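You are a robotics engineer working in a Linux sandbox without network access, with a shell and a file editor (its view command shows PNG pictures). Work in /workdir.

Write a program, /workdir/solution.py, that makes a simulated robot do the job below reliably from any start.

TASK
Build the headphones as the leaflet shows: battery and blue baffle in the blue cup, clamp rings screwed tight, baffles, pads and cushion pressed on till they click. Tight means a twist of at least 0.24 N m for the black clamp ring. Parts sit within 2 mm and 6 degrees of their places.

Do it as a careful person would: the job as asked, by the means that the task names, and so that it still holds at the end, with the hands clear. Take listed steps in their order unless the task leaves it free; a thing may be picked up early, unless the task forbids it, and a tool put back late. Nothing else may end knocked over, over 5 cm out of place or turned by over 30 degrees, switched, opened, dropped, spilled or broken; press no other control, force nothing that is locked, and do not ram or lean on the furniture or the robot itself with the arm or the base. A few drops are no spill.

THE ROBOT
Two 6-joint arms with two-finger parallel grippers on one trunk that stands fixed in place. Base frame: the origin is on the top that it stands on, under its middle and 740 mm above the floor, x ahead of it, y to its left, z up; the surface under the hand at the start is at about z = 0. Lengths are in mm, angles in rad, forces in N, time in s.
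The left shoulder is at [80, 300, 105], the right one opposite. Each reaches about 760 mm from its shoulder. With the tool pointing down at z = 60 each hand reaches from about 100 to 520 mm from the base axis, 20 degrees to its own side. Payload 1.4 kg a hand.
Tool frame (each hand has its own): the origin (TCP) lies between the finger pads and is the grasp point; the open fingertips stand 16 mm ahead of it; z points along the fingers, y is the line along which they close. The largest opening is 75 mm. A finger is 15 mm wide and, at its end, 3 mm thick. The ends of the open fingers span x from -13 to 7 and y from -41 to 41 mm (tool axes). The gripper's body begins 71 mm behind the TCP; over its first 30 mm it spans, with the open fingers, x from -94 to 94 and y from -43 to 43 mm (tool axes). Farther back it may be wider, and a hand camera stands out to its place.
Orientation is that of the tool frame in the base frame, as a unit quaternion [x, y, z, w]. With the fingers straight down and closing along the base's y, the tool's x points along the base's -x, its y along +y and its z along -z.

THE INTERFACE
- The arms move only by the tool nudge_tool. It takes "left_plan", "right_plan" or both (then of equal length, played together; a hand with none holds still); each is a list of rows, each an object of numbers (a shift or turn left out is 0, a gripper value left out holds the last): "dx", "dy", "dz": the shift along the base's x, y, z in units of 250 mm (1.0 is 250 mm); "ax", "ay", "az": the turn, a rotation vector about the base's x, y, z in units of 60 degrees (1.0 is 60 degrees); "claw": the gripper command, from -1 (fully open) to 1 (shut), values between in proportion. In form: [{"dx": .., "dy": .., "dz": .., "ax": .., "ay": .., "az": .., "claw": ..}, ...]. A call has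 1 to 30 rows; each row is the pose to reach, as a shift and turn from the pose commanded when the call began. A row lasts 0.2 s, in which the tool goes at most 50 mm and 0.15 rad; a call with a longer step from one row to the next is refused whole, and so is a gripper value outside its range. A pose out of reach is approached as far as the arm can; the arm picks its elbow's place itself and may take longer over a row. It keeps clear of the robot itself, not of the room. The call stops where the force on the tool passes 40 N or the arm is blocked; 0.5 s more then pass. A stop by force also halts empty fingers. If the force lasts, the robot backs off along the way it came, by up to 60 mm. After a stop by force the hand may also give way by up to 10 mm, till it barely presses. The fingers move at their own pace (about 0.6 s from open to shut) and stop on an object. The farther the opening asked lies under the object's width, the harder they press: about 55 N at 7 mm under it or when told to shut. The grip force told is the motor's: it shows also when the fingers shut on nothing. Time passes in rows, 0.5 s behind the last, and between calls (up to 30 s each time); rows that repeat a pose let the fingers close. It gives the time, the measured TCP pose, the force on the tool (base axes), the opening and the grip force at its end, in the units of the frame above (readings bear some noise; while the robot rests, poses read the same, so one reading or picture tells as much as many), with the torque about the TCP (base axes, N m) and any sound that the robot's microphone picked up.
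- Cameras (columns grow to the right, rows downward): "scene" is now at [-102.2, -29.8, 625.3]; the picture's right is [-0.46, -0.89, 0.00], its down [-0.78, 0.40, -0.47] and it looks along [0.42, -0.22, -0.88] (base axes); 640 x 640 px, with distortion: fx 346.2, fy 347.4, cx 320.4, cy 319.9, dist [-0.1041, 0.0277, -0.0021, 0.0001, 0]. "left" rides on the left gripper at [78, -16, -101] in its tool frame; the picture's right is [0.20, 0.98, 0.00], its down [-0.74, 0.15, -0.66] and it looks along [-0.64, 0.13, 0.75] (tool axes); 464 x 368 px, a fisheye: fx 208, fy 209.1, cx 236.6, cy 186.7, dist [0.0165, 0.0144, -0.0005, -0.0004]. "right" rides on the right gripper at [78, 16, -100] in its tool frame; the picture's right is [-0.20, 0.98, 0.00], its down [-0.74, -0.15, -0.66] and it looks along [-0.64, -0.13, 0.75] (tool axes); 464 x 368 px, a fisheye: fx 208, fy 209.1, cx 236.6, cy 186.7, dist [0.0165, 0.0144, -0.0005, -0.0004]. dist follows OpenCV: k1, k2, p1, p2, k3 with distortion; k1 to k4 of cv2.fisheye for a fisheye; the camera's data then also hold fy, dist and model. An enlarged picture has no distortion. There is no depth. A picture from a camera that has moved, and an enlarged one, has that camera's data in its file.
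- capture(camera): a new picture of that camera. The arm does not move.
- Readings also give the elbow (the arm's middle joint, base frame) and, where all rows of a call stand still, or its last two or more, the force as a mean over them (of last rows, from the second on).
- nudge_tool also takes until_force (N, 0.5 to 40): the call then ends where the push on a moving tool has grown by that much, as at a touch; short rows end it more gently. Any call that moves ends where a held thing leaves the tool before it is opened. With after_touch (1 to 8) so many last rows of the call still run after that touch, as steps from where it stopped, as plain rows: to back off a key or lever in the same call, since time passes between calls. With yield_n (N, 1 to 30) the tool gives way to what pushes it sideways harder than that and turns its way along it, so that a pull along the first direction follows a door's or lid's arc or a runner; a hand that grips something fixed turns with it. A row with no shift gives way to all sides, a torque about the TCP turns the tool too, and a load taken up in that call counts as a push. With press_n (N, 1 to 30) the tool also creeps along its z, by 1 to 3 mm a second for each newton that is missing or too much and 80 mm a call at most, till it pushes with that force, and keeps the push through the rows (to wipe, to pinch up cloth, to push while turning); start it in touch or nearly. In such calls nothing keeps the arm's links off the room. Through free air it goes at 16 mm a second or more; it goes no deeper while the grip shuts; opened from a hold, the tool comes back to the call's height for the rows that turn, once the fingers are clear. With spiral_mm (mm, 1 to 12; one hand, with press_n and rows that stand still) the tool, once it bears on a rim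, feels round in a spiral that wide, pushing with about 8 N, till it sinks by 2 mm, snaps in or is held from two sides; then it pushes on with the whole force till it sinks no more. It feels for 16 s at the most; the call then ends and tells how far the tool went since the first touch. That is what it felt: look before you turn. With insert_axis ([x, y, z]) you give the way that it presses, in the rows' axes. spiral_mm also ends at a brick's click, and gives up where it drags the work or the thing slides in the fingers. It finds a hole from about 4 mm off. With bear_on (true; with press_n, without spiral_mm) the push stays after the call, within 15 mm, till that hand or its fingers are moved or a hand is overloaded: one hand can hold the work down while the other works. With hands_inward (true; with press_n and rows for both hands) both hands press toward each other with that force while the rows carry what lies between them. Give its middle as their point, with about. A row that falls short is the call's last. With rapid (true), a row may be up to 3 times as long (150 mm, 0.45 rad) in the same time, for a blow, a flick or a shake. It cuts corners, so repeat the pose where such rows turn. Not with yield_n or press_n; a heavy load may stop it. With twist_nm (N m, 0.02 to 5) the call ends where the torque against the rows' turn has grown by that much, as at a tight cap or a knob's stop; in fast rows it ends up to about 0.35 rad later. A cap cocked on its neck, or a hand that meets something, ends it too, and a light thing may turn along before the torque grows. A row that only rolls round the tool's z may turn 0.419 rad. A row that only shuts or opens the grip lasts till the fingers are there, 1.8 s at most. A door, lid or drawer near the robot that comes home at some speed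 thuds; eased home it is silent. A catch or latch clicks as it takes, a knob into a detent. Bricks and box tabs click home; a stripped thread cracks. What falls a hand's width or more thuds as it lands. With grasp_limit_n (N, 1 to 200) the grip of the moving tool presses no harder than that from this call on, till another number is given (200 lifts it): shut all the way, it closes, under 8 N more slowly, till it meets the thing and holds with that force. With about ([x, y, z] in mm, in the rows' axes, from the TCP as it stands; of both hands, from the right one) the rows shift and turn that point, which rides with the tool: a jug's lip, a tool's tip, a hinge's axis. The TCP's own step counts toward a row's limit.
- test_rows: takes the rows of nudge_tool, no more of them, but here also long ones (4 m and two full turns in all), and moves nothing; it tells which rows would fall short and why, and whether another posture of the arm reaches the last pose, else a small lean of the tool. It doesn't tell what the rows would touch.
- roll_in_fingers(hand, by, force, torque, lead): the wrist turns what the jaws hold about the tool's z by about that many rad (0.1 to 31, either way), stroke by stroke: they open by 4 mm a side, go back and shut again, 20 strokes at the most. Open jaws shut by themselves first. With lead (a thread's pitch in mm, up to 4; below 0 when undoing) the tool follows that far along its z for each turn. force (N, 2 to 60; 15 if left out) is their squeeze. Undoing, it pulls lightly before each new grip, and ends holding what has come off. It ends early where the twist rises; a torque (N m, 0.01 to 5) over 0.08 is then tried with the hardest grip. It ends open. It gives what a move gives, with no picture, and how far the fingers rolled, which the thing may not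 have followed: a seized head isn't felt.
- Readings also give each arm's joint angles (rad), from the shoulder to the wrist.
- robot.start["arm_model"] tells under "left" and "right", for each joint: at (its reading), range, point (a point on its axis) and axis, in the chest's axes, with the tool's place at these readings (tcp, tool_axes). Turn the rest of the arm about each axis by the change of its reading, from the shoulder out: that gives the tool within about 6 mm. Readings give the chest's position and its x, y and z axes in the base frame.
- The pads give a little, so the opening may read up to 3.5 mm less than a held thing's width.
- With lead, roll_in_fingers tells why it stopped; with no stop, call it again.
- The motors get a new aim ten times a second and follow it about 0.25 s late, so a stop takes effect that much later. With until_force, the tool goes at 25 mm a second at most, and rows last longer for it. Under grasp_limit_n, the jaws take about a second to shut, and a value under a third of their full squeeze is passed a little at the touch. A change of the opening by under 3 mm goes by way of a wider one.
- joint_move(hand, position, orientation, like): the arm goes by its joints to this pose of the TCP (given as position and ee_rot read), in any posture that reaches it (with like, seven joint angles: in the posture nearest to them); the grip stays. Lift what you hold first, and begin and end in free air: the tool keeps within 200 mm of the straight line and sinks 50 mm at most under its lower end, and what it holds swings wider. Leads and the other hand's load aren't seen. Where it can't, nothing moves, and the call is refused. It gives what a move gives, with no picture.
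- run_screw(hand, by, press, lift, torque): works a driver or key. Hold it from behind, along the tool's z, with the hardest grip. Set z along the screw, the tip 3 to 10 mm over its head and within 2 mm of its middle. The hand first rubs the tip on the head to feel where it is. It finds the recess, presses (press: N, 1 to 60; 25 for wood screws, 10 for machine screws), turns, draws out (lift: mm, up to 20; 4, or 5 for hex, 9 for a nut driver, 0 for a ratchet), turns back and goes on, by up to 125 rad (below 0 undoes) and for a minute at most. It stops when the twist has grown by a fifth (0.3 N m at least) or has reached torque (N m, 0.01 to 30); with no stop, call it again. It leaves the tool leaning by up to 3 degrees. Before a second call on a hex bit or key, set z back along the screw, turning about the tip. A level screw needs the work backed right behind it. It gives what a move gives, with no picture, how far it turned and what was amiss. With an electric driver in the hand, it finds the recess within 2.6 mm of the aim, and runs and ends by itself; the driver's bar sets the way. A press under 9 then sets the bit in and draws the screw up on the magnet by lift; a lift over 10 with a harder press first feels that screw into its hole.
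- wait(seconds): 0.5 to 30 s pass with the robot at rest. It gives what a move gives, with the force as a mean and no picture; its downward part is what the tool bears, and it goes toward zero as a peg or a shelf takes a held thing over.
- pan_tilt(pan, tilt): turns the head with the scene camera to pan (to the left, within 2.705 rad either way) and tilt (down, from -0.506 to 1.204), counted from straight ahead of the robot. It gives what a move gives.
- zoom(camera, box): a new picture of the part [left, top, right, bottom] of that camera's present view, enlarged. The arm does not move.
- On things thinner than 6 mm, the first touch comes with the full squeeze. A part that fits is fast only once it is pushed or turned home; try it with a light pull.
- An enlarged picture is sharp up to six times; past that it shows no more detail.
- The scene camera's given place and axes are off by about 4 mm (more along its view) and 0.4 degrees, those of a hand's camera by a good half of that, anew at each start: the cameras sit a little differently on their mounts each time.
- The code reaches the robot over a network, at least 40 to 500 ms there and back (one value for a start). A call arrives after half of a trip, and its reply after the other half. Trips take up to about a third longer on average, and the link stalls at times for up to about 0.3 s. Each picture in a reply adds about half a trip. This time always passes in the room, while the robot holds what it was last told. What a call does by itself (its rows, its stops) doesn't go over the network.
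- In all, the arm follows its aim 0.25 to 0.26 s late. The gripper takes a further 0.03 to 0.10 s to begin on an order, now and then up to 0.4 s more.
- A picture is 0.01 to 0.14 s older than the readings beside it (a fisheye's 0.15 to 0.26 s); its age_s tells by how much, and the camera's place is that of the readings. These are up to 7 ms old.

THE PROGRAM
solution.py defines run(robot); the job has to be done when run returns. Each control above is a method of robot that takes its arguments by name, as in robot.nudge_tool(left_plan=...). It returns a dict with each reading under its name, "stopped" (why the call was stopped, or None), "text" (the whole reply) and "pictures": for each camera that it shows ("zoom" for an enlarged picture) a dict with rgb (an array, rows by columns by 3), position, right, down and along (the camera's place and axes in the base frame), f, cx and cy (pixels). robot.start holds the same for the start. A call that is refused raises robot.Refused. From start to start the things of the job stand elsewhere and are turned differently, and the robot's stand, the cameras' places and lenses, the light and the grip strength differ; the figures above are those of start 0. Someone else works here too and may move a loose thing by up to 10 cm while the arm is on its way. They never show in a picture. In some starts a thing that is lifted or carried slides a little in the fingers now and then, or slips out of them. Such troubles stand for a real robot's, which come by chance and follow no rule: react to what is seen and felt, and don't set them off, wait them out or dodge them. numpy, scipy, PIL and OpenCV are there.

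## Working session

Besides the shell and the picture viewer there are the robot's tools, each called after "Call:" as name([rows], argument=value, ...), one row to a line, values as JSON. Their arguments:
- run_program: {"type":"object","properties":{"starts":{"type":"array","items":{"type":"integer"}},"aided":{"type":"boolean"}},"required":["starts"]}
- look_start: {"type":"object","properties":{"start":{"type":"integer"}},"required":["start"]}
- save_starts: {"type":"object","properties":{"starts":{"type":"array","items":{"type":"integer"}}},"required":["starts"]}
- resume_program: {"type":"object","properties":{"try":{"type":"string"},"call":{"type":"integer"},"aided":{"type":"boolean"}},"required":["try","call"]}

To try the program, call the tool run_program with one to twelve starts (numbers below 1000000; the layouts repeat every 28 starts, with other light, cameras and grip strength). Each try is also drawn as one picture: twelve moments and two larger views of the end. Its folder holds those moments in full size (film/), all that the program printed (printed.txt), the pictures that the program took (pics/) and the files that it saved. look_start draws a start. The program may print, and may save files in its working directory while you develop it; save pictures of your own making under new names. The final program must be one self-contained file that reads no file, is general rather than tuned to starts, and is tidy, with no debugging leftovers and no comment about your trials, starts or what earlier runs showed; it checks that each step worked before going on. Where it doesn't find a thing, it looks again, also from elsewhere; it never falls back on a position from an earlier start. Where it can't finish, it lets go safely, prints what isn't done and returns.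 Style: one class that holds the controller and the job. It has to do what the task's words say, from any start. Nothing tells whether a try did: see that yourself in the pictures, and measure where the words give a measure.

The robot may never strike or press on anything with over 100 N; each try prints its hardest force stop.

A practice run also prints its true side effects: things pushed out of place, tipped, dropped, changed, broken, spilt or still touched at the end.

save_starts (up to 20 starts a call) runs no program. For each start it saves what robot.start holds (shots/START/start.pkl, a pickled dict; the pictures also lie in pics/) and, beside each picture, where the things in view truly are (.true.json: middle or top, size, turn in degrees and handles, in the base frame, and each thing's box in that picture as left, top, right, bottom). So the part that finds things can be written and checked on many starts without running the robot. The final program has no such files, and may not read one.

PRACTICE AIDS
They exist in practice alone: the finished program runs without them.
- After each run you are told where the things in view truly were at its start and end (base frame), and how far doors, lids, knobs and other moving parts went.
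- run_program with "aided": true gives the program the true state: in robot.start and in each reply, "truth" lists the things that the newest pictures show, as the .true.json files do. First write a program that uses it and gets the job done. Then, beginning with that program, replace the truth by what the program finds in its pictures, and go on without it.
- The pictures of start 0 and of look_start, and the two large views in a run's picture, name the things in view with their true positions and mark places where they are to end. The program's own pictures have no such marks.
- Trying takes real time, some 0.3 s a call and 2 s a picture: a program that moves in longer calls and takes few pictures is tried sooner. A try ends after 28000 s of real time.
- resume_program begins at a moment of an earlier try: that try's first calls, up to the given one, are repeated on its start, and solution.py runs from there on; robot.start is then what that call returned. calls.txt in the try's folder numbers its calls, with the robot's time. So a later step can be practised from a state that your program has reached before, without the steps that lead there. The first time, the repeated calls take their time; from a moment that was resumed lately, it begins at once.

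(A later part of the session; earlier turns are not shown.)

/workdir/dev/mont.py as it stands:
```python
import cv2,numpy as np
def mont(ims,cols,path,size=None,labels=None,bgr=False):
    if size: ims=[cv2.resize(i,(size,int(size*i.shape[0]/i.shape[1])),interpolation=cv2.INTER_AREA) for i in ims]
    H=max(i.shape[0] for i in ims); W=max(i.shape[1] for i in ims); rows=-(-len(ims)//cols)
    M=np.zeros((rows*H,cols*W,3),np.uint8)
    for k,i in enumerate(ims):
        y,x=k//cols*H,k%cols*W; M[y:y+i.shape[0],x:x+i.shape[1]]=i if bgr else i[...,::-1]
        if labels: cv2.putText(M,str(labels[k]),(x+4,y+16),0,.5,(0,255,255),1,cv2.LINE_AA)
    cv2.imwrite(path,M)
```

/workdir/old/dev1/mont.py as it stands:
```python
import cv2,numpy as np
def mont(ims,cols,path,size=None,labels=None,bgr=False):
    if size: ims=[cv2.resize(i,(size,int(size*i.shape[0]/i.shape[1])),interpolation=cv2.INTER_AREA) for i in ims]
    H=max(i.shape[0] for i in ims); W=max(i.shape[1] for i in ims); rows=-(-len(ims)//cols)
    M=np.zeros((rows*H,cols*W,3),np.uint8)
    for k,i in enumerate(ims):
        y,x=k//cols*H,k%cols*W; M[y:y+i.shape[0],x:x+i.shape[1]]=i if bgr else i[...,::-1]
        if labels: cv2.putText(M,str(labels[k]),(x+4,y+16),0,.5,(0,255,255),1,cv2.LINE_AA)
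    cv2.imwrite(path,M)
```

```bash
cd /workdir && dev/st 049_start214 'cushion band' | cut -c1-220 | head -170
```

```text
[687 1295] STEP assemble cushion band cpu 167
[691 1307] see cushion right 0.62 [0.2 -0.4 1.5 -89.9 -8.9 -139.5] tilt 0 dz 4.3
[695 1324] see cushion right 0.38 [16.5 -10.3 24.4 -2.7 -2.6 -0.8] tilt 4 dz 26.8
[699 1338] see FAILED cushion [520.78 -620.68 52.27] [([499, -598, 28], 0)]
[699 1338] SETBACK the cushion is not where it was ['approach', 'approach', 'see']
[704 1365] see cushion right 0.40 [6.6 -9.1 24.1 -1.5 11.6 0.3] tilt 11 dz 20.7
[707 1378] see cushion right 0.63 [1.4 8.5 -16.2 1.6 -11.4 -0.8] tilt 0 dz 7.9
[710 1392] see cushion right 0.57 [-21.6 6.3 -13.6 1 2.8 -0.1] tilt 3 dz -15.1
[710 1392] option right cost 15.7 pick 7.0 pitch 0.60 at [492 -605 29.] stop None
[713 1395] see FAILED cushion [491.93 -605.31 28.65] [([489, -600, 29], 38)]
[713 1395] SETBACK the cushion is not where it was ['grasp', 'see']
[720 1418] see cushion right 0.81 [0.2 11.1 3.9 1.2 -5.1 -0.4] tilt 44 dz 2.9
[720 1418] option right cost 7.0 pick 6.5 pitch 0.00 at [493 -613 27.] stop None
[722 1421] see cushion right 0.81 [2.2 -1.1 4.4 -0.2 -3.8 -0.3] tilt 48 dz 3.7
[728 1430] held 0.47 [-4.5 1 -1.1 0 2 0.3] 19.5
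[733 1440] off 0.67 [-1.6 -1.4 28.7 -0.2 0.4 -0.2]
[736 1442] off 0.66 [-1.8 -1 24.3 -0.1 0.4 -0.2]
[747 1464] off 0.71 [-3.1 -0.1 -2.5 0.1 0.7 -0.1]
[759 1489] off 0.70 [-3 0.5 -2.5 0 1.3 0.1]
[771 1514] off 0.69 [-3.2 0.6 -2.8 0.2 0.7 0.3]
[783 1540] off 0.70 [-2.7 0.4 -2.2 0.1 1 0 ]
[795 1564] off 0.67 [-2.8 0.1 -2.1 0.3 1.3 -0.1]
[796 1570] SETBACK the cushion does not go into its place []
[801 1579] SLID [-0.1 0.2 0.1 -1 -0 -0.7]
[811 1596] fix W band False 0.14 21 [0 0 0.] 0.0 F [0.9 1.7 0.5]
[812 1596] fix c band False 0.16 21 [0 0 0.] 0.0 F [0.9 1.7 0.5]
[816 1606] see cushion right 0.80 [-8.6 1.7 -8.9 1.3 -6.8 -5.2] tilt 0 dz 0.4
[816 1606] option right cost 1.4 pick 0.7 pitch 0.00 at [388 -416 28.] stop None
[818 1610] see cushion right 0.85 [2.1 0.5 1.2 0 -0 0.1] tilt 0 dz 1.2
[822 1615] held 0.81 [0.8 0.9 0.3 -0.5 0.2 2 ] 19.2
[825 1622] fix W band False 0.28 33 [0 0 0.] 0.0 F [0.9 1.7 0.5]
[826 1622] fix c band False 0.31 25 [0 0 0.] 0.0 F [0.9 1.7 0.5]
[826 1622] SETBACK the place of the cushion is not to be made out ['insert', 'sight']
[841 1652] fix W band False 0.16 22 [0 0 0.] 0.0 F [0.9 1.7 0.5]
[842 1652] fix c band False 0.14 16 [0 0 0.] 0.0 F [0.9 1.7 0.5]
[846 1662] see cushion right 0.80 [-2.6 -1 -7.4 1.1 -4.7 0.3] tilt 0 dz 0.2
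[846 1662] option right cost 1.0 pick 0.4 pitch 0.00 at [399 -424 28.] stop None
[848 1665] see cushion right 0.85 [1.5 0.1 1.3 0 -0 0.1] tilt 0 dz 1.3
[853 1672] held 0.77 [1.6 -0.2 -0.3 -0.5 -0 2.4] 19.3
[856 1679] fix W band False 0.29 33 [0 0 0.] 0.0 F [0.9 1.7 0.5]
```

```bash
cd /workdir && cat src/70_look.py
```

```text
    # ------------------------------------------------------------ looking

    def picture(self, camera, view, point=None, radius=None):
        """A new picture from the camera of a view: all of it, or enlarged on a ball round a point."""
        if point is None:
            lens = self.call('capture', camera=camera)['pictures'][camera]
        else:
            size = np.array(view.lens['rgb'].shape[1::-1])
            half = min(radius * view.lens['f'] / norm(point - view.pose[:3, 3]), size.min() / 2)
            middle = np.clip(project(view, point), half, size - half)
            box = np.r_[middle - half, middle + half].round().astype(int).tolist()
            lens = self.call('zoom', camera=camera, box=box)['pictures']['zoom']
        return Record(lens=lens, pose=camera_pose(lens) if camera == 'scene' else view.pose, blockers=[],
                      softened={}, rgb=cv2.GaussianBlur(lens['rgb'].astype(np.float32), (0, 0), .7))

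    def look(self, arm, point=None, radius=None):
        """A picture from a hand."""
        view = self.picture(arm.name, Record(lens=arm.lens, pose=self.tool(arm) @ arm.mount), point, radius)
        view.blockers = [lambda points: hand_distance(carry(arm.mount @ inv(view.pose), points), arm.opening) - .6]
        return view

    def face(self, point):
        """Turns the head toward a point and takes a picture."""
        x, y, z = point - self.robot.start['pictures']['scene']['position'] * [1, 0, 1]
        self.call('pan_tilt', pan=float(np.arctan2(y, x + 60)), tilt=float(min(np.arctan2(-z, np.hypot(x, y)), 1.2)))
        return self.picture('scene', None)

    def find_fingers(self, arm):
        """Corrects the camera's place on the hand by where it sees the open fingertips, till that is done well."""
        if arm.fingers < .85:
            T, rows = self.tool(arm), tip_outline(75)
            view = self.look(arm, carry(T, TIP / 2), 52)
            starts = [slide(view, rows, pose(depth * view.pose[:3, 2]) @ T, 9)[0] for depth in range(-8, 9, 4)]
            found = max((fit(view, rows, start, spread(3, 3, 4, .003, .003, .003), (5, 3, 2, 1.5), mean=T)
                         for start in starts), key=lambda found: found.score)
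            if found.score > arm.fingers:
                arm.mount, arm.fingers = inv(found.pose) @ view.pose, found.score
        return arm.fingers > .6

    def forget(self, arm, share):
        """The local rest of an arm's error changes as the arm moves: lets go of a share of it."""
        local, keep = slice(arm.span.stop - 6, arm.span.stop), np.ones(33)
        keep[local] = 1 - share
        self.error, self.doubt = self.error * keep, self.doubt * np.outer(keep, keep)
        self.doubt[local, local] += spread(*ARM_SIGMAS[9:]) * (1 - (1 - share) ** 2)

    def fix(self, arm, view, enough=.45, good=.57):
        """Corrects the errors of an arm and of the frame by where the arm's view shows the frame, if that fit scores
        enough.  Tells whether it does."""
        T, model, tool = self.frame_pose(), frame_shape(self.models), self.tool(arm)
        slope = np.array([twist(inv(T) @ tool @ inv(self.tool(arm, error=error)) @ self.frame_pose(error))
                          for error in self.error + 1e-4 * np.eye(33)]).T / 1e-4
        prior, rows = slope @ self.doubt @ slope.T, outline(view, model, T)
        reach = 5 + 2 * np.sqrt(np.diag(prior) @ [1, 1, 0, 0, 0, 100 ** 2])

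        def best(first, others, reach):
            return max((fit(view, rows, start, prior * 4, reaches, mean=T)
                        for start in [first] + [slide(view, rows, other, reach)[0] for other in others]
                        for reaches in ((8, 5, 3, 2, 1.5), (3, 2, 1.5))), key=lambda found: found.score)

        found = best(T, [T], reach)
        for hops in HOPS @ np.linalg.cholesky(prior).T:
            if found.score < good:          # it may have caught on neighbouring edges
                near = found.pose if found.score > .4 else T
                found = best(found.pose, [near @ pose(hop[:3], hop[3:]) for hop in hops], reach + 10)
        found = fit(view, model, found.pose, prior, (2, 1.5), mean=T)
        if found.score < enough or found.count < 25:
            return False
        gain = self.doubt @ slope.T @ inv(prior)
        self.error = self.error + gain @ twist(inv(T) @ found.pose)
        self.doubt = self.doubt - gain @ (prior - inv(inv(prior) + found.info)) @ gain.T
        view.pose = self.tool(arm) @ arm.mount
        return True

    def watch(self, arm, place, share, part=None):
        """Fixes the frame by a close view of a place, after a wide one if the arm has moved much or the place is
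        the band, which looks the same all along.  Returns the close view, and whether the frame was made out."""
        fixed = False
        for close in (False, True) if share == 1 or place == 'band' else (True,):
            self.forget(arm, .3 if fixed else share)
            point = carry(self.place_pose(place), OVER) if close else None
            view = self.look(arm, point, 90 if place == 'band' else 60)
            if part:
                view.blockers.append(blocker(part.kind.model, self.tool(arm) @ arm.held if arm.part else part.pose))
            fixed |= self.fix(arm, view)
        del view.blockers[1:]
        if not fixed:
            self.doubt[30:, 30:] += spread(2, 2, .02)
        return view, fixed

    def close_in(self, arm, point):
        """Fixes the frame by ever closer views, the last of a point; or, if they don't bear each other out, not at all.
        The widest may be blurred."""
        before, whole = (self.error, self.doubt.copy()), carry(self.frame_pose(), OVER)
        for aim, radius, enough in (None, None, .3), (whole, 135, .5), (point, 60, .66):
            if not self.fix(arm, self.look(arm, aim, radius), enough, .72):
                self.error, self.doubt = before
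                return False
            self.forget(arm, .3)
        return True

    def calibrate(self, arm):
        """Learns how an arm and its camera truly stand, from views of the cups in several postures."""
        near, far = sorted(TINT, key=lambda place: norm(self.place_pose(place)[:2, 3] - arm.chain.base))
        fixes = 0
        for place, roll in (near, .01), (far, .8), (near, -.9), (far, -.5), (near, .6):
            point = carry(self.place_pose(place), OVER)
            try:
                self.hover([arm], point, (65, 110, 170), roll)
            except Setback:
                self.recover()
                continue
            self.forget(arm, 1)
            fixes += self.find_fingers(arm) and self.close_in(arm, point)
            if fixes == 3:
                arm.calibrated = True
                return
        raise Setback(f'the {arm.name} hand does not make out the cups')

    def surroundings(self, part):
        """What may hide a part."""
        return [blocker(model, T) for model, T in self.obstacles(part)[1:] if norm(T[:3, 3] - middle(part)) < 110]

    def see(self, arm, part):
        """Finds a loose part from close by.  Returns its pose as the arm sees it."""
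        kind = part.kind
        view = self.look(arm, middle(part), kind.radius + 22)
        view.blockers += self.surroundings(part)
        found = locate(view, kind, [part.pose], 14, SEEN_SIGMAS, .82)
        if found.score < .7 or not part.sure:
            other = locate(view, kind, self.guesses(kind, middle(part)), 14, SEEN_SIGMAS, .82)
            found = other if other.score > found.score + .04 * part.sure else found
        if found.score < kind.least:
            self.drop(part)
            self.search(self.look(arm), self.table_points(middle(part) - 130, middle(part) + 130))
            raise Setback(f'the {part.name} is not where it was')
        if tilt(found.pose) < .1:
            found = favour(view, kind, found, levelled(kind, found.pose), (5, 5, 5, .003, .003, .05))
        seen = aligned(kind, found.pose, part.pose)
        lying = self.rest(kind, seen)
        propped = (seen - lying)[2, 3] > (0 if self.place_at(middle(part)) else 10)
        part.pose, part.sure, part.merit = seen if propped else lying, True, 2
        return seen

    def feel(self, arm):
        if abs(arm.opening + 1 - arm.width) > 5:
            raise Setback(f'the {arm.part.name} is not in the fingers')

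    def check_hold(self, arm, view):
        """Notices if the part in a hand has slid or swung between the fingers."""
        self.feel(arm)
        part, tool = arm.part, self.tool(arm)
        part.pose = tool @ arm.held
        view.blockers += self.surroundings(part)
        found = locate(view, part.kind, [part.pose], 6, (1.5, 1.5, 1.5, .05, .05, .05))
        if 0 < found.score < .4:
            swung = [tool @ pose(TIP, (0, angle, 0)) @ pose(-TIP) @ arm.held for angle in np.arange(-6, 7) / 4]
            found = locate(view, part.kind, swung, 12, (3, 3, 3, .1, .1, .1))
        clear = found.score > .5 and found.count > 15
        if clear and favour(view, part.kind, found, part.pose, (.1, .1, .1, .002, .002, .002)) is found:
            slid = norm(change(aligned(part.kind, part.pose, found.pose), found.pose) * LEVER)
            part.pose, arm.held = found.pose, inv(tool) @ found.pose
            if slid > 35:
                raise Setback(f'the {part.name} has slid in the fingers')

    def sight(self, arm, place, share):
        """Looks at a place and at the part held over it.  Returns the tool's pose at which that part is seated."""
        kind = arm.part.kind
        view, fixed = self.watch(arm, place, share, arm.part)
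        self.check_hold(arm, view)
        if not fixed and share == 1:
            raise Setback(f'the place of the {arm.part.name} is not to be made out')
        return aligned(kind, self.place_pose(place) @ kind.seat, self.tool(arm) @ arm.held) @ inv(arm.held)

    def examine(self, arm, part, place, share):
        """Finds how a part lies at its place.  Tells whether it is seated there."""
        kind = part.kind
        view = self.watch(arm, place, share, part)[0]
        if len(kind.model.label):
            view = self.look(arm, middle(part), kind.radius + 12)
        view.blockers += self.surroundings(part)
        seat = aligned(kind, self.place_pose(place) @ kind.seat @ pose((0, 0, kind.proud)), part.pose)
        found = locate(view, kind, [part.pose, seat, pose((0, 0, kind.entry)) @ seat], 6, (2, 2, 2, .05, .05, .05))
        found = favour(view, kind, found, seat, (1, 1, .05, .002, .002, .02))
        part.pose, part.sure = max(found.pose, self.rest(kind, found.pose), key=lambda T: T[2, 3]), found.score > .4
        off = part.off = change(aligned(kind, seat, found.pose), found.pose)
        return part.sure and max(norm(off[:2]) / kind.play, off[2] / (1.2 + kind.proud / 3), norm(off[3:]) / .06) < 1
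```

```bash
cd /workdir && cat src/50_arm.py; cat dev/vm.py; ls runs/049_start214/v7* runs/049_start214/v69* runs/049_start214/v8*; V=zzz dev/st 049_start214 'cushion band' 80 200 | sed -n 14,60p
```

```text
# ---------------------------------------------------------------- the controller and the job

Setback = RuntimeError                                      # a step didn't work; it is tried anew from a fresh look
TRIES = 12
TROUBLES = Setback, ValueError, IndexError, cv2.error       # the others where a picture shows too little to reckon with

# An arm's error is: joint offsets (6), a shift of its base (3), and a local rest at the tool (6).
ARM_SIGMAS = [.015] * 3 + [.065] * 3 + [7, 7, 4] + [.7] * 3 + [.003] * 3
SEEN_SIGMAS = 5, 5, 4, .06, .06, .15                        # how well a loose part's pose is known before a close look
PLAIN = 1.45                                                # the merit (of outline and colour) of a part plainly seen


class HeadphoneBuilder:
    def __init__(self, robot):
        self.robot = robot
        self.readings = robot.start
        self.error = np.zeros(33)           # of both arms, then the frame's shift and turn between its blocks
        self.doubt = np.zeros((33, 33))     # the covariance of these
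        self.arms = [self.make_arm('left', 1, slice(0, 15)), self.make_arm('right', -1, slice(15, 30))]
        self.read(robot.start)
        self.board = None                   # where the frame's middle was first seen
        self.leaflet = None
        self.loose = []                     # the parts found that aren't built in yet
        self.models = dict(BARE)            # the shape of each place with what it holds
        self.steps = list(STEPS)            # what is left to do
        self.clicked = True                 # False while a click is waited for
        self.shunned = []                   # (arm, tool pose) and (None, stopover) not to be tried again in this step

    def make_arm(self, name, side, span):
        start = self.robot.start
        chain = make_chain(start['arm_model'][name], np.array(start['chest position']))
        lens = start['pictures'][name]
        tie = np.eye(15)                    # the base shift makes up for most of what the offsets do to the tool
        tie[6:9, :6] = -forward(chain, chain.at, True)[1][:3]
        self.doubt[span, span] = tie @ spread(*ARM_SIGMAS) @ tie.T
        return Record(name=name, side=side, span=span, chain=chain, lens=lens, aim=None, adrift=True, q=None, home=None,
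                      mount=inv(self.read_pose(name)) @ camera_pose(lens), lead=np.zeros(6), opening=75.,
                      part=None, held=None, width=None, fingers=.6, calibrated=False)

    # ------------------------------------------------------------ readings

    def read_pose(self, name):
        turn = Rotation.from_quat(self.readings[name + '_ee_rot']).as_rotvec()
        return pose(self.readings[name + '_position'], turn)

    def read(self, reply):
        """Takes in a reply.  The tool's position is told more finely than the joints, so it refines them."""
        self.readings = reply
        for arm in self.arms:
            q = np.array(reply[arm.name + '_joint angles'])[JOINTS]
            here, slope = forward(arm.chain, q, True)
            arm.q = q + np.linalg.pinv(slope[:3]) @ (reply[arm.name + '_position'] - here[:3, 3])
            arm.opening = reply[arm.name + '_grip_width']

    def call(self, control, **arguments):
        try:
            reply = getattr(self.robot, control)(**arguments)
        except self.robot.Refused as refusal:
            raise Setback(f'{control} was refused: {refusal}')
        if 'left_position' in reply:
            self.read(reply)
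        heard = str(reply.get('heard'))
        if 'snap' in heard or 'pop' in heard:
            self.clicked = heard.rfind('snap') > heard.rfind('pop')
        return reply

    def tool(self, arm, q=None, error=None):
        """True pose of the tool at joint readings."""
        q, error = arm.q if q is None else q, (self.error if error is None else error)[arm.span]
        return pose(error[6:9]) @ forward(arm.chain, q + error[:6]) @ pose(error[9:12], error[12:])

    def joints(self, arm, T, near=None):
        """Joint readings at which the tool truly has the poses T, and the room left to the joints' limits."""
        error = self.error[arm.span]
        T = pose(-error[6:9]) @ T @ inv(pose(error[9:12], error[12:]))
        q, room = inverse(arm.chain, T, None if near is None else near + error[:6])
        q = q - error[:6]
        return q, np.minimum(room, np.minimum(q - arm.chain.limits[:, 0], arm.chain.limits[:, 1] - q).min(-1))

    def frame_pose(self, error=None):
        x, y, angle = (self.error if error is None else error)[30:]
        return self.board @ pose((x, y, 0), (0, 0, angle))

    def place_pose(self, place):
        return self.frame_pose() @ PLACES[place]

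    def place_at(self, point):
        return next((place for place in PLACES if norm((point - self.place_pose(place)[:3, 3])[:2]) < 35), None)

    # ------------------------------------------------------------ motion

    def rows(self, arm, poses):
        steps = change(arm.aim, poses)
        for last, turn in zip(steps[:-1, 3:], steps[1:, 3:]):
            if norm(turn - last) > pi:      # past half a turn, keep going the same way round
                turn -= 2 * pi * unit(turn)
        steps /= [250] * 3 + [pi / 3] * 3
        return [dict(zip(('dx', 'dy', 'dz', 'ax', 'ay', 'az'), step.tolist())) for step in steps]

    def shift(self, arm, step):
        """Moves by a step from the commanded pose, even where that isn't known."""
        rows = [dict(zip(('dx', 'dy', 'dz'), (np.array(step) * k / 5 / 250).tolist())) for k in range(1, 6)]
        self.call('nudge_tool', **{arm.name + '_plan': rows})
        arm.adrift = True

    def anchor(self, arm):
        """Makes the commanded pose known again, where the arm is; only in free air.  An arm that is too near to
        the robot or too far out for that first moves toward the middle of its range."""
        for tries_left in range(4, -1, -1):
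            T = forward(arm.chain, arm.q)
            try:
                self.call('joint_move', hand=arm.name, position=T[:3, 3].tolist(),
                          orientation=Rotation.from_matrix(T[:3, :3]).as_quat().tolist())
                arm.aim, arm.adrift = T, False
                return
            except Setback:
                if not tries_left:
                    raise
                out = T[:2, 3] - arm.chain.base
                self.shift(arm, (*unit(out) * np.sign(250 - norm(out)) * 14, 6))

    def command(self, arm, commands, **options):
        """Plays joint commands, one to a row.  Tells whether a twist ended them; any other stop is a setback."""
        poses = []
        for T in forward(arm.chain, np.clip(commands, *(arm.chain.limits + [.004, -.004]).T)):
            last = poses[-1] if poses else arm.aim
            step = change(last, T)
            count = int(max(norm(step[:3]) / 48, norm(step[3:]) / .145)) + 1
            poses += [moved(last, step * (k + 1) / count) for k in range(count)]
        while poses:
            turned = norm(change(arm.aim, np.array(poses[:30]))[:, 3:], axis=1)
            count = int(np.cumprod(turned < 2.9).sum())
            rows = self.rows(arm, np.array(poses[:count]))
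            reply = self.call('nudge_tool', **{arm.name + '_plan': rows}, **options)
            arm.aim, poses = poses[count - 1], poses[count:]
            if reply['stopped'] or any('out of reach' in key for key in reply):
                arm.aim = forward(arm.chain, arm.q)
                if 'torque grew' in str(reply['stopped']):
                    return True
                arm.adrift = True
                raise Setback(f'the {arm.name} arm stopped short: {reply["stopped"] or "out of reach"}')
        return False

    def follow(self, arm, path, push=0., **options):
        """Takes the joints along a path, allowing for how they yield while the tool presses down with push N."""
        commands, arm.lead = led(arm.q, arm.lead, path)
        return self.command(arm, commands - push * forward(arm.chain, path, True)[1][:, 2] / STIFFNESS, **options)

    def trace(self, arm, poses):
        """Joint path from here through tool poses."""
        path = [arm.q]
        for T in poses:
            path.append(self.joints(arm, T, path[-1])[0])
        return np.array(path[1:])

    def glide(self, arm, T, speed):
        """Moves straight, at speed mm a row and slower at the end."""
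        start = self.tool(arm)
        step = change(start, T)
        count = int(norm(step * LEVER) / speed * 1.5) + 1
        shares = np.sin(np.arange(1, count + 1) / count * pi / 2)
        self.follow(arm, self.trace(arm, [moved(start, step * share) for share in shares]))

    def settle(self, arm, T, tolerance=1.):
        """Creeps on to a tool pose if the fingertips aren't within tolerance of their place."""
        for _ in range(2):
            if norm((carry(self.tool(arm), TIP) - carry(T, TIP)) * [1, 1, .6]) > tolerance:
                self.follow(arm, self.trace(arm, [T, T]))

    def relax(self, arm):
        """Stops pressing."""
        arm.lead = np.zeros(6)
        self.command(arm, np.array([arm.q] * 2))

    def wiggle(self, arm, T, top, bottom):
        """Sinks slowly from top to bottom mm over a tool pose while the soft wrist circles, less so at the end.
        That shakes off much of the joints' friction, and lets a part find its way past a rim."""
        heights = np.arange(top, bottom, -.3)
        angles = np.arange(len(heights)) * 2 * pi / 5
        radii = np.interp(heights - bottom, (1, 3, 3.5, 5), (0, 1, 1, 2.2))
        path = self.trace(arm, [pose((0, 0, z)) @ T for z in heights])
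        levers = norm(forward(arm.chain, path[0], True)[1][:2, 3:5], axis=0)
        arm.lead = np.clip((path[-1] - path[0]) / .002, -1, 1) * [1, 1, 1, 0, 0, 1]
        path[:, 3:5] += np.c_[np.cos(angles), np.sin(angles)] * radii[:, None] / levers
        self.command(arm, path + arm.lead * SLACK * .4)

    def jaws(self, arm, opening, force=200):
        """Moves the fingers alone."""
        self.call('nudge_tool', **{arm.name + '_plan': [{'claw': claw(opening)}]}, grasp_limit_n=force)

import sys,glob,cv2; sys.path.insert(0,'/workdir/dev')
from mont import mont
d=sys.argv[1]; pats=sys.argv[2].split(','); cols=int(sys.argv[3]) if len(sys.argv)>3 else 4; size=int(sys.argv[4]) if len(sys.argv)>4 else 380
fs=[f for p in pats for f in sorted(glob.glob('/workdir/runs/%s/v%s*.jpg'%(d,p)))]
mont([cv2.imread(f) for f in fs],cols,'/tmp/a.png',size=size,labels=[f.split('/')[-1][:-4] for f in fs],bgr=True)
runs/049_start214/v691_see.jpg
runs/049_start214/v695_see.jpg
runs/049_start214/v704_see.jpg
runs/049_start214/v707_see.jpg
runs/049_start214/v710_see.jpg
runs/049_start214/v720_see.jpg
runs/049_start214/v722_see.jpg
runs/049_start214/v728_held.jpg
runs/049_start214/v732_fix.jpg
runs/049_start214/v733_sight.jpg
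runs/049_start214/v735_fix.jpg
runs/049_start214/v736_sight.jpg
runs/049_start214/v746_fix.jpg
runs/049_start214/v747_sight.jpg
runs/049_start214/v758_fix.jpg
runs/049_start214/v759_sight.jpg
runs/049_start214/v770_fix.jpg
runs/049_start214/v771_sight.jpg
runs/049_start214/v782_fix.jpg
runs/049_start214/v783_sight.jpg
runs/049_start214/v794_fix.jpg
runs/049_start214/v795_sight.jpg
runs/049_start214/v811_fix.jpg
runs/049_start214/v812_fix.jpg
runs/049_start214/v816_see.jpg
runs/049_start214/v818_see.jpg
runs/049_start214/v822_held.jpg
runs/049_start214/v825_fix.jpg
runs/049_start214/v826_sight.jpg
runs/049_start214/v841_fix.jpg
runs/049_start214/v842_fix.jpg
runs/049_start214/v846_see.jpg
runs/049_start214/v848_see.jpg
runs/049_start214/v853_held.jpg
runs/049_start214/v856_fix.jpg
runs/049_start214/v857_sight.jpg
runs/049_start214/v872_fix.jpg
runs/049_start214/v873_fix.jpg
runs/049_start214/v877_see.jpg
runs/049_start214/v879_see.jpg
runs/049_start214/v884_held.jpg
runs/049_start214/v887_fix.jpg
runs/049_start214/v888_sight.jpg
[722 1421] see cushion right 0.81 [2.2 -1.1 4.4 -0.2 -3.8 -0.3] tilt 48 dz 3.7
[728 1430] held 0.47 [-4.5 1 -1.1 0 2 0.3] 19.5
[732 1440] fix W band True 0.75 111 [-0.2 -1.4 0.2] 0.2 F [-2.1 -1.1 0.5]
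[733 1440] fix c band True 0.82 32 [0.2 -0.4 0 ] 0.0 F [-2.2 -1 0.5]
[733 1440] off 0.67 [-1.6 -1.4 28.7 -0.2 0.4 -0.2]
[735 1442] fix W band True 0.77 109 [-0 -0.4 0.1] 0.1 F [-2.2 -0.9 0.5]
[736 1442] fix c band True 0.84 31 [0.3 -0.3 0 ] 0.0 F [-2.3 -0.8 0.5]
[736 1442] off 0.66 [-1.8 -1 24.3 -0.1 0.4 -0.2]
[746 1464] fix W band True 0.66 61 [-0.6 -1.4 1.2] 0.4 F [-1.9 -0.3 0.8]
[747 1464] fix c band True 0.62 26 [0.5 -0.1 0.1] 0.1 F [-2.1 -0.2 0.8]
[747 1464] off 0.71 [-3.1 -0.1 -2.5 0.1 0.7 -0.1]
[758 1489] fix W band True 0.71 66 [-0.2 -1.2 0.9] 0.3 F [-2 0.3 1 ]
[759 1489] fix c band True 0.73 36 [0.5 0.2 0.1] 0.2 F [-2.2 0.4 0.8]
[759 1489] off 0.70 [-3 0.5 -2.5 0 1.3 0.1]
[770 1514] fix W band True 0.74 73 [-2.6 -0.3 1 ] 0.3 F [-0.4 0.9 0.6]
[771 1514] fix c band True 0.72 43 [-0.1 -0.2 0.2] 0.1 F [-0.3 1 0.6]
[771 1514] off 0.69 [-3.2 0.6 -2.8 0.2 0.7 0.3]
[782 1540] fix W band True 0.78 74 [-1.1 -0.5 0.6] 0.1 F [0.4 1.4 0.6]
[783 1540] fix c band True 0.73 33 [0.2 0.1 0.1] 0.1 F [0.3 1.4 0.5]
[783 1540] off 0.70 [-2.7 0.4 -2.2 0.1 1 0 ]
[794 1564] fix W band True 0.72 67 [-1.1 -0.5 0.7] 0.2 F [1 1.7 0.6]
[795 1564] fix c band True 0.58 28 [0.2 0.2 0.1] 0.1 F [0.9 1.7 0.5]
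[795 1564] off 0.67 [-2.8 0.1 -2.1 0.3 1.3 -0.1]
[796 1570] SETBACK the cushion does not go into its place []
[801 1579] SLID [-0.1 0.2 0.1 -1 -0 -0.7]
[811 1596] fix W band False 0.14 21 [0 0 0.] 0.0 F [0.9 1.7 0.5]
[812 1596] fix c band False 0.16 21 [0 0 0.] 0.0 F [0.9 1.7 0.5]
[816 1606] see cushion right 0.80 [-8.6 1.7 -8.9 1.3 -6.8 -5.2] tilt 0 dz 0.4
[816 1606] option right cost 1.4 pick 0.7 pitch 0.00 at [388 -416 28.] stop None
[818 1610] see cushion right 0.85 [2.1 0.5 1.2 0 -0 0.1] tilt 0 dz 1.2
[822 1615] held 0.81 [0.8 0.9 0.3 -0.5 0.2 2 ] 19.2
[825 1622] fix W band False 0.28 33 [0 0 0.] 0.0 F [0.9 1.7 0.5]
[826 1622] fix c band False 0.31 25 [0 0 0.] 0.0 F [0.9 1.7 0.5]
[826 1622] SETBACK the place of the cushion is not to be made out ['insert', 'sight']
[841 1652] fix W band False 0.16 22 [0 0 0.] 0.0 F [0.9 1.7 0.5]
[842 1652] fix c band False 0.14 16 [0 0 0.] 0.0 F [0.9 1.7 0.5]
[846 1662] see cushion right 0.80 [-2.6 -1 -7.4 1.1 -4.7 0.3] tilt 0 dz 0.2
[846 1662] option right cost 1.0 pick 0.4 pitch 0.00 at [399 -424 28.] stop None
[848 1665] see cushion right 0.85 [1.5 0.1 1.3 0 -0 0.1] tilt 0 dz 1.3
[853 1672] held 0.77 [1.6 -0.2 -0.3 -0.5 -0 2.4] 19.3
[856 1679] fix W band False 0.29 33 [0 0 0.] 0.0 F [0.9 1.7 0.5]
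[857 1679] fix c band False 0.30 23 [0 0 0.] 0.0 F [0.9 1.7 0.5]
[857 1679] SETBACK the place of the cushion is not to be made out ['insert', 'sight']
[872 1709] fix W band False 0.21 29 [0 0 0.] 0.0 F [0.9 1.7 0.5]
[873 1709] fix c band False 0.10 11 [0 0 0.] 0.0 F [0.9 1.7 0.5]
[877 1717] see cushion right 0.83 [-0.9 -1.5 -6.6 1.8 -4.8 0.1] tilt 0 dz 0.7
[877 1717] option right cost 1.0 pick 0.4 pitch 0.00 at [401 -423 28.] stop None
```

```bash
cd /workdir && python3 dev/vm.py 049_start214 691,695,704,707,710,720,722,728,733,735,736,746,747,795,811,825 4 380
```

```text
(no output)
```

View /tmp/a.png

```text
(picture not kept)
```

```bash
cd /workdir && cat dev/cu.py; python3 dev/cu.py 049_start214 720 812 cushion 2>&1 | cut -c1-220 | head -100
```

```text
from lab import *
D=loadrun(sys.argv[1]); a,b=int(sys.argv[2]),int(sys.argv[3]); name=sys.argv[4] if len(sys.argv)>4 else 'cushion'; K=KINDS[name]
for i,e in enumerate(D.log,1):
    if a<=i<=b:
        t=[(x['centre'],x['yaw'],x['tilt']) for x in e['r'].get('truth') or [] if kind_of(x)==name]; m=[m for m in D.views if m['i']==i]; s=''
        if m and m[0].get('held') is not None and m[0]['opening']<45: T=m[0]['tool']@m[0]['held']; s='held %s %.0f'%(carry(T,K.middle).round(),np.degrees(tilt(T)))
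        if m and 'found' in m[0]: T=m[0]['found']; s+=' found %s %.0f'%(carry(T,K.middle).round(),np.degrees(tilt(T)))
        r=e['r']; side='left' if 'left_plan' in e['k'] else 'right'
        print(i,e['c'],m[0]['fn'] if m else len(e['k'].get(side+'_plan',[])),t if m else '',s,(r[side+'_position'],r[side+'_force'],r[side+'_grip_width']) if e['c']=='nudge_tool' else '',r.get('heard') or '')
720 zoom see [([487.0, -600.0, 28.0], 89.0, 44)] held [ 489. -620.   78.] 38 found [ 493. -613.   30.] 44  
721 nudge_tool 3   ([439.8, -609.8, 63.7], [3.0, -5.3, 0.8], 29.9) 
722 zoom see [([487.0, -600.0, 28.0], 89.0, 44)] held [ 489. -609.   68.] 43 found [ 494. -614.   31.] 48  
723 nudge_tool 13   ([461.1, -611.4, 44.9], [-0.2, 0.4, 1.5], 29.9) 
724 nudge_tool 2   ([463.3, -613.5, 45.6], [-2.4, 4.3, -0.6], 29.9) 
725 nudge_tool 2   ([463.5, -613.5, 45.8], [0.2, 0.4, 1.5], 29.9) 
726 nudge_tool 1   ([463.7, -613.5, 46.4], [-1.9, 2.6, 0.5], 19.5) 
727 nudge_tool 5   ([464.4, -612.9, 65.0], [-0.7, -0.2, -1.8], 19.5) 
728 zoom lift [([488.0, -602.0, 48.0], 86.0, 47)] held [ 495. -613.   50.] 48 found [ 495. -618.   51.] 48  
729 test_rows 16    
730 nudge_tool 30   ([483.0, -306.6, 87.9], [6.9, -0.5, 0.9], 19.4) 
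731 nudge_tool 11   ([467.1, -236.1, 75.3], [5.9, 0.7, 1.4], 19.4) 
732 capture watch [([460.0, -244.0, 55.0], -96.0, 0)] held [ 469. -246.   56.] 0  
733 zoom watch [([460.0, -244.0, 55.0], -96.0, 0)] held [ 469. -246.   56.] 0  
734 nudge_tool 2   ([466.7, -235.4, 70.8], [-0.2, -0.1, 0.4], 19.4) 
735 capture watch [([460.0, -244.0, 51.0], -96.0, 0)] held [ 469. -246.   52.] 0  
736 zoom watch [([460.0, -244.0, 51.0], -96.0, 0)] held [ 468. -246.   52.] 0  
737 nudge_tool 4   ([466.7, -234.7, 74.5], [3.1, 1.2, -1.3], 19.4) 
738 nudge_tool 5   ([466.5, -234.8, 70.0], [3.9, 0.3, 0.7], 19.4) 
739 nudge_tool 4   ([467.4, -235.0, 68.8], [-5.1, -1.1, -0.7], 19.4) 
740 nudge_tool 30   ([467.2, -235.7, 59.6], [-1.4, -0.2, 0.6], 19.4) 
741 nudge_tool 12   ([467.1, -234.8, 47.3], [3.5, 0.6, 4.8], 19.4) 
742 nudge_tool 3   ([466.6, -234.0, 46.0], [1.5, 0.1, 9.1], 19.4) 
743 nudge_tool 3   ([466.2, -233.2, 45.7], [1.0, -0.1, 10.1], 19.4) 
744 nudge_tool 3   ([465.9, -234.8, 44.4], [-3.2, -0.3, 12.9], 19.4) 
745 nudge_tool 3   ([465.8, -233.5, 43.1], [-0.2, 0.6, 19.9], 19.4) 
746 capture watch [([460.0, -243.0, 28.0], -95.0, 0)] held [ 468. -244.   24.] 1  
747 zoom watch [([460.0, -243.0, 28.0], -95.0, 0)] held [ 467. -244.   25.] 1  
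748 nudge_tool 16   ([467.7, -235.1, 71.0], [-2.6, -0.1, -2.2], 19.4) 
749 nudge_tool 4   ([466.9, -233.4, 73.7], [-1.1, 0.0, -2.0], 19.4) 
750 nudge_tool 5   ([467.1, -234.5, 67.8], [2.8, 1.2, 0.7], 19.4) 
751 nudge_tool 5   ([467.8, -235.0, 66.9], [-5.9, -1.1, -1.9], 19.4) 
752 nudge_tool 30   ([467.4, -235.2, 56.5], [2.7, 0.8, 1.4], 19.4) 
753 nudge_tool 11   ([467.2, -233.7, 47.0], [2.5, -0.4, 4.1], 19.4) 
754 nudge_tool 3   ([466.6, -233.0, 45.9], [2.6, 0.2, 9.0], 19.4) 
755 nudge_tool 3   ([466.4, -232.9, 44.8], [-2.5, -1.9, 11.1], 19.4) 
756 nudge_tool 3   ([465.9, -233.4, 44.3], [-2.3, -0.9, 14.0], 19.4) 
757 nudge_tool 3   ([466.0, -232.2, 42.9], [-0.3, -0.9, 18.9], 19.4) 
758 capture watch [([460.0, -242.0, 28.0], -95.0, 1)] held [ 468. -242.   25.] 1  
759 zoom watch [([460.0, -242.0, 28.0], -95.0, 1)] held [ 467. -243.   25.] 1  
760 nudge_tool 16   ([475.8, -233.7, 68.8], [-0.8, 0.4, -3.5], 19.4) 
761 nudge_tool 8   ([475.3, -231.4, 69.9], [-0.6, -0.2, -5.0], 19.4) 
762 nudge_tool 6   ([471.7, -233.3, 62.3], [4.5, 1.0, -1.9], 19.4) 
763 nudge_tool 4   ([472.4, -233.5, 61.5], [-5.4, -1.7, -3.9], 19.4) 
764 nudge_tool 30   ([470.7, -233.2, 52.9], [3.0, 0.2, -0.2], 19.4) 
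765 nudge_tool 8   ([471.0, -232.9, 47.6], [4.8, 1.8, 3.4], 19.4) 
766 nudge_tool 3   ([470.1, -232.7, 46.2], [2.5, 0.9, 7.4], 19.4) 
767 nudge_tool 3   ([469.9, -231.9, 44.8], [-2.7, -0.4, 10.6], 19.4) 
768 nudge_tool 3   ([469.9, -233.0, 44.2], [2.0, 1.8, 16.3], 19.4) 
769 nudge_tool 3   ([468.2, -232.1, 42.3], [2.9, 0.4, 21.2], 19.4) 
770 capture watch [([464.0, -241.0, 28.0], -95.0, 0)] held [ 470. -242.   24.] 1  
771 zoom watch [([464.0, -241.0, 28.0], -95.0, 0)] held [ 469. -242.   25.] 1  
772 nudge_tool 16   ([471.4, -235.0, 74.1], [-5.0, -1.0, -1.7], 19.4) 
773 nudge_tool 2   ([470.3, -233.0, 73.5], [1.6, -0.8, 0.7], 19.4) 
774 nudge_tool 5   ([471.1, -234.3, 66.5], [0.8, 0.9, 1.3], 19.4) 
775 nudge_tool 4   ([471.4, -233.6, 66.2], [-6.3, -1.7, -1.2], 19.4) 
776 nudge_tool 30   ([471.3, -234.1, 57.1], [-2.1, -0.1, -0.5], 19.4) 
777 nudge_tool 11   ([471.2, -233.5, 47.1], [1.8, 0.3, 4.1], 19.4) 
778 nudge_tool 3   ([470.2, -232.3, 45.8], [0.9, -1.0, 7.9], 19.4) 
779 nudge_tool 3   ([470.3, -233.7, 44.8], [-2.1, 0.0, 10.5], 19.4) 
780 nudge_tool 3   ([469.6, -232.6, 44.3], [2.4, 0.9, 15.7], 19.4) 
781 nudge_tool 3   ([469.2, -232.3, 43.2], [-0.5, 0.4, 18.7], 19.4) 
782 capture watch [([464.0, -241.0, 28.0], -95.0, 1)] held [ 470. -242.   25.] 1  
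783 zoom watch [([464.0, -241.0, 28.0], -95.0, 1)] held [ 470. -242.   25.] 1  
784 nudge_tool 16   ([471.6, -234.9, 72.8], [-3.6, -0.4, -2.2], 19.4) 
785 nudge_tool 3   ([470.6, -232.9, 71.3], [3.9, 0.6, 1.2], 19.4) 
786 nudge_tool 4   ([470.6, -234.8, 66.5], [2.7, 1.3, 0.3], 19.4) 
787 nudge_tool 4   ([471.8, -234.6, 66.5], [-6.2, -0.7, -1.1], 19.4) 
788 nudge_tool 30   ([471.2, -233.8, 56.8], [-1.8, -0.1, 0.2], 19.4) 
789 nudge_tool 11   ([471.1, -234.4, 47.0], [3.2, 0.4, 5.4], 19.4) 
790 nudge_tool 3   ([470.6, -233.3, 45.5], [-0.7, 0.1, 8.5], 19.4) 
791 nudge_tool 3   ([470.4, -233.5, 45.2], [-1.0, 0.4, 9.5], 19.4) 
792 nudge_tool 3   ([470.2, -233.5, 44.1], [0.2, 1.2, 14.3], 19.4) 
793 nudge_tool 3   ([469.8, -232.5, 43.1], [1.3, -0.1, 19.1], 19.4) 
794 capture watch [([464.0, -241.0, 28.0], -95.0, 1)] held [ 471. -242.   25.] 1  
795 zoom watch [([464.0, -241.0, 28.0], -95.0, 1)] held [ 471. -242.   25.] 1  
796 nudge_tool 16   ([479.4, -233.8, 69.4], [-1.9, -0.6, -4.7], 19.4) 
797 nudge_tool 5   ([484.0, -231.8, 113.0], [-3.8, -1.1, -4.9], 19.4) 
798 joint_move 0    
799 test_rows 15    
800 nudge_tool 27   ([388.0, -415.1, 61.6], [1.7, -1.9, 2.8], 19.4) 
801 zoom set_down [([385.0, -404.0, 43.0], 150.0, 7)] held [ 399. -419.   45.] 8  
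802 nudge_tool 18   ([387.3, -413.0, 53.4], [-2.9, -3.0, 6.7], 19.5) 
803 nudge_tool 3   ([387.3, -413.0, 52.4], [-8.0, -1.0, 6.4], 19.5) 
804 nudge_tool 3   ([387.4, -413.2, 53.0], [-12.2, 0.4, 1.6], 19.5) 
805 nudge_tool 2   ([386.0, -413.4, 55.1], [-0.3, -0.7, 1.7], 19.4) 
806 nudge_tool 1   ([387.2, -413.4, 53.0], [2.1, -1.2, 0.6], 25.3) 
807 nudge_tool 8   ([389.5, -410.3, 89.8], [0.0, -0.2, -1.8], 25.3) 
808 nudge_tool 1   ([390.2, -410.2, 91.5], [4.3, -1.5, 0.4], 75.0) 
809 test_rows 12    
810 nudge_tool 11   ([456.5, -231.5, 114.9], [4.2, -0.5, -0.4], 75.0) 
811 capture watch [([383.0, -404.0, 28.0], 150.0, 0)]   
812 zoom watch [([383.0, -404.0, 28.0], 150.0, 0)]   
```

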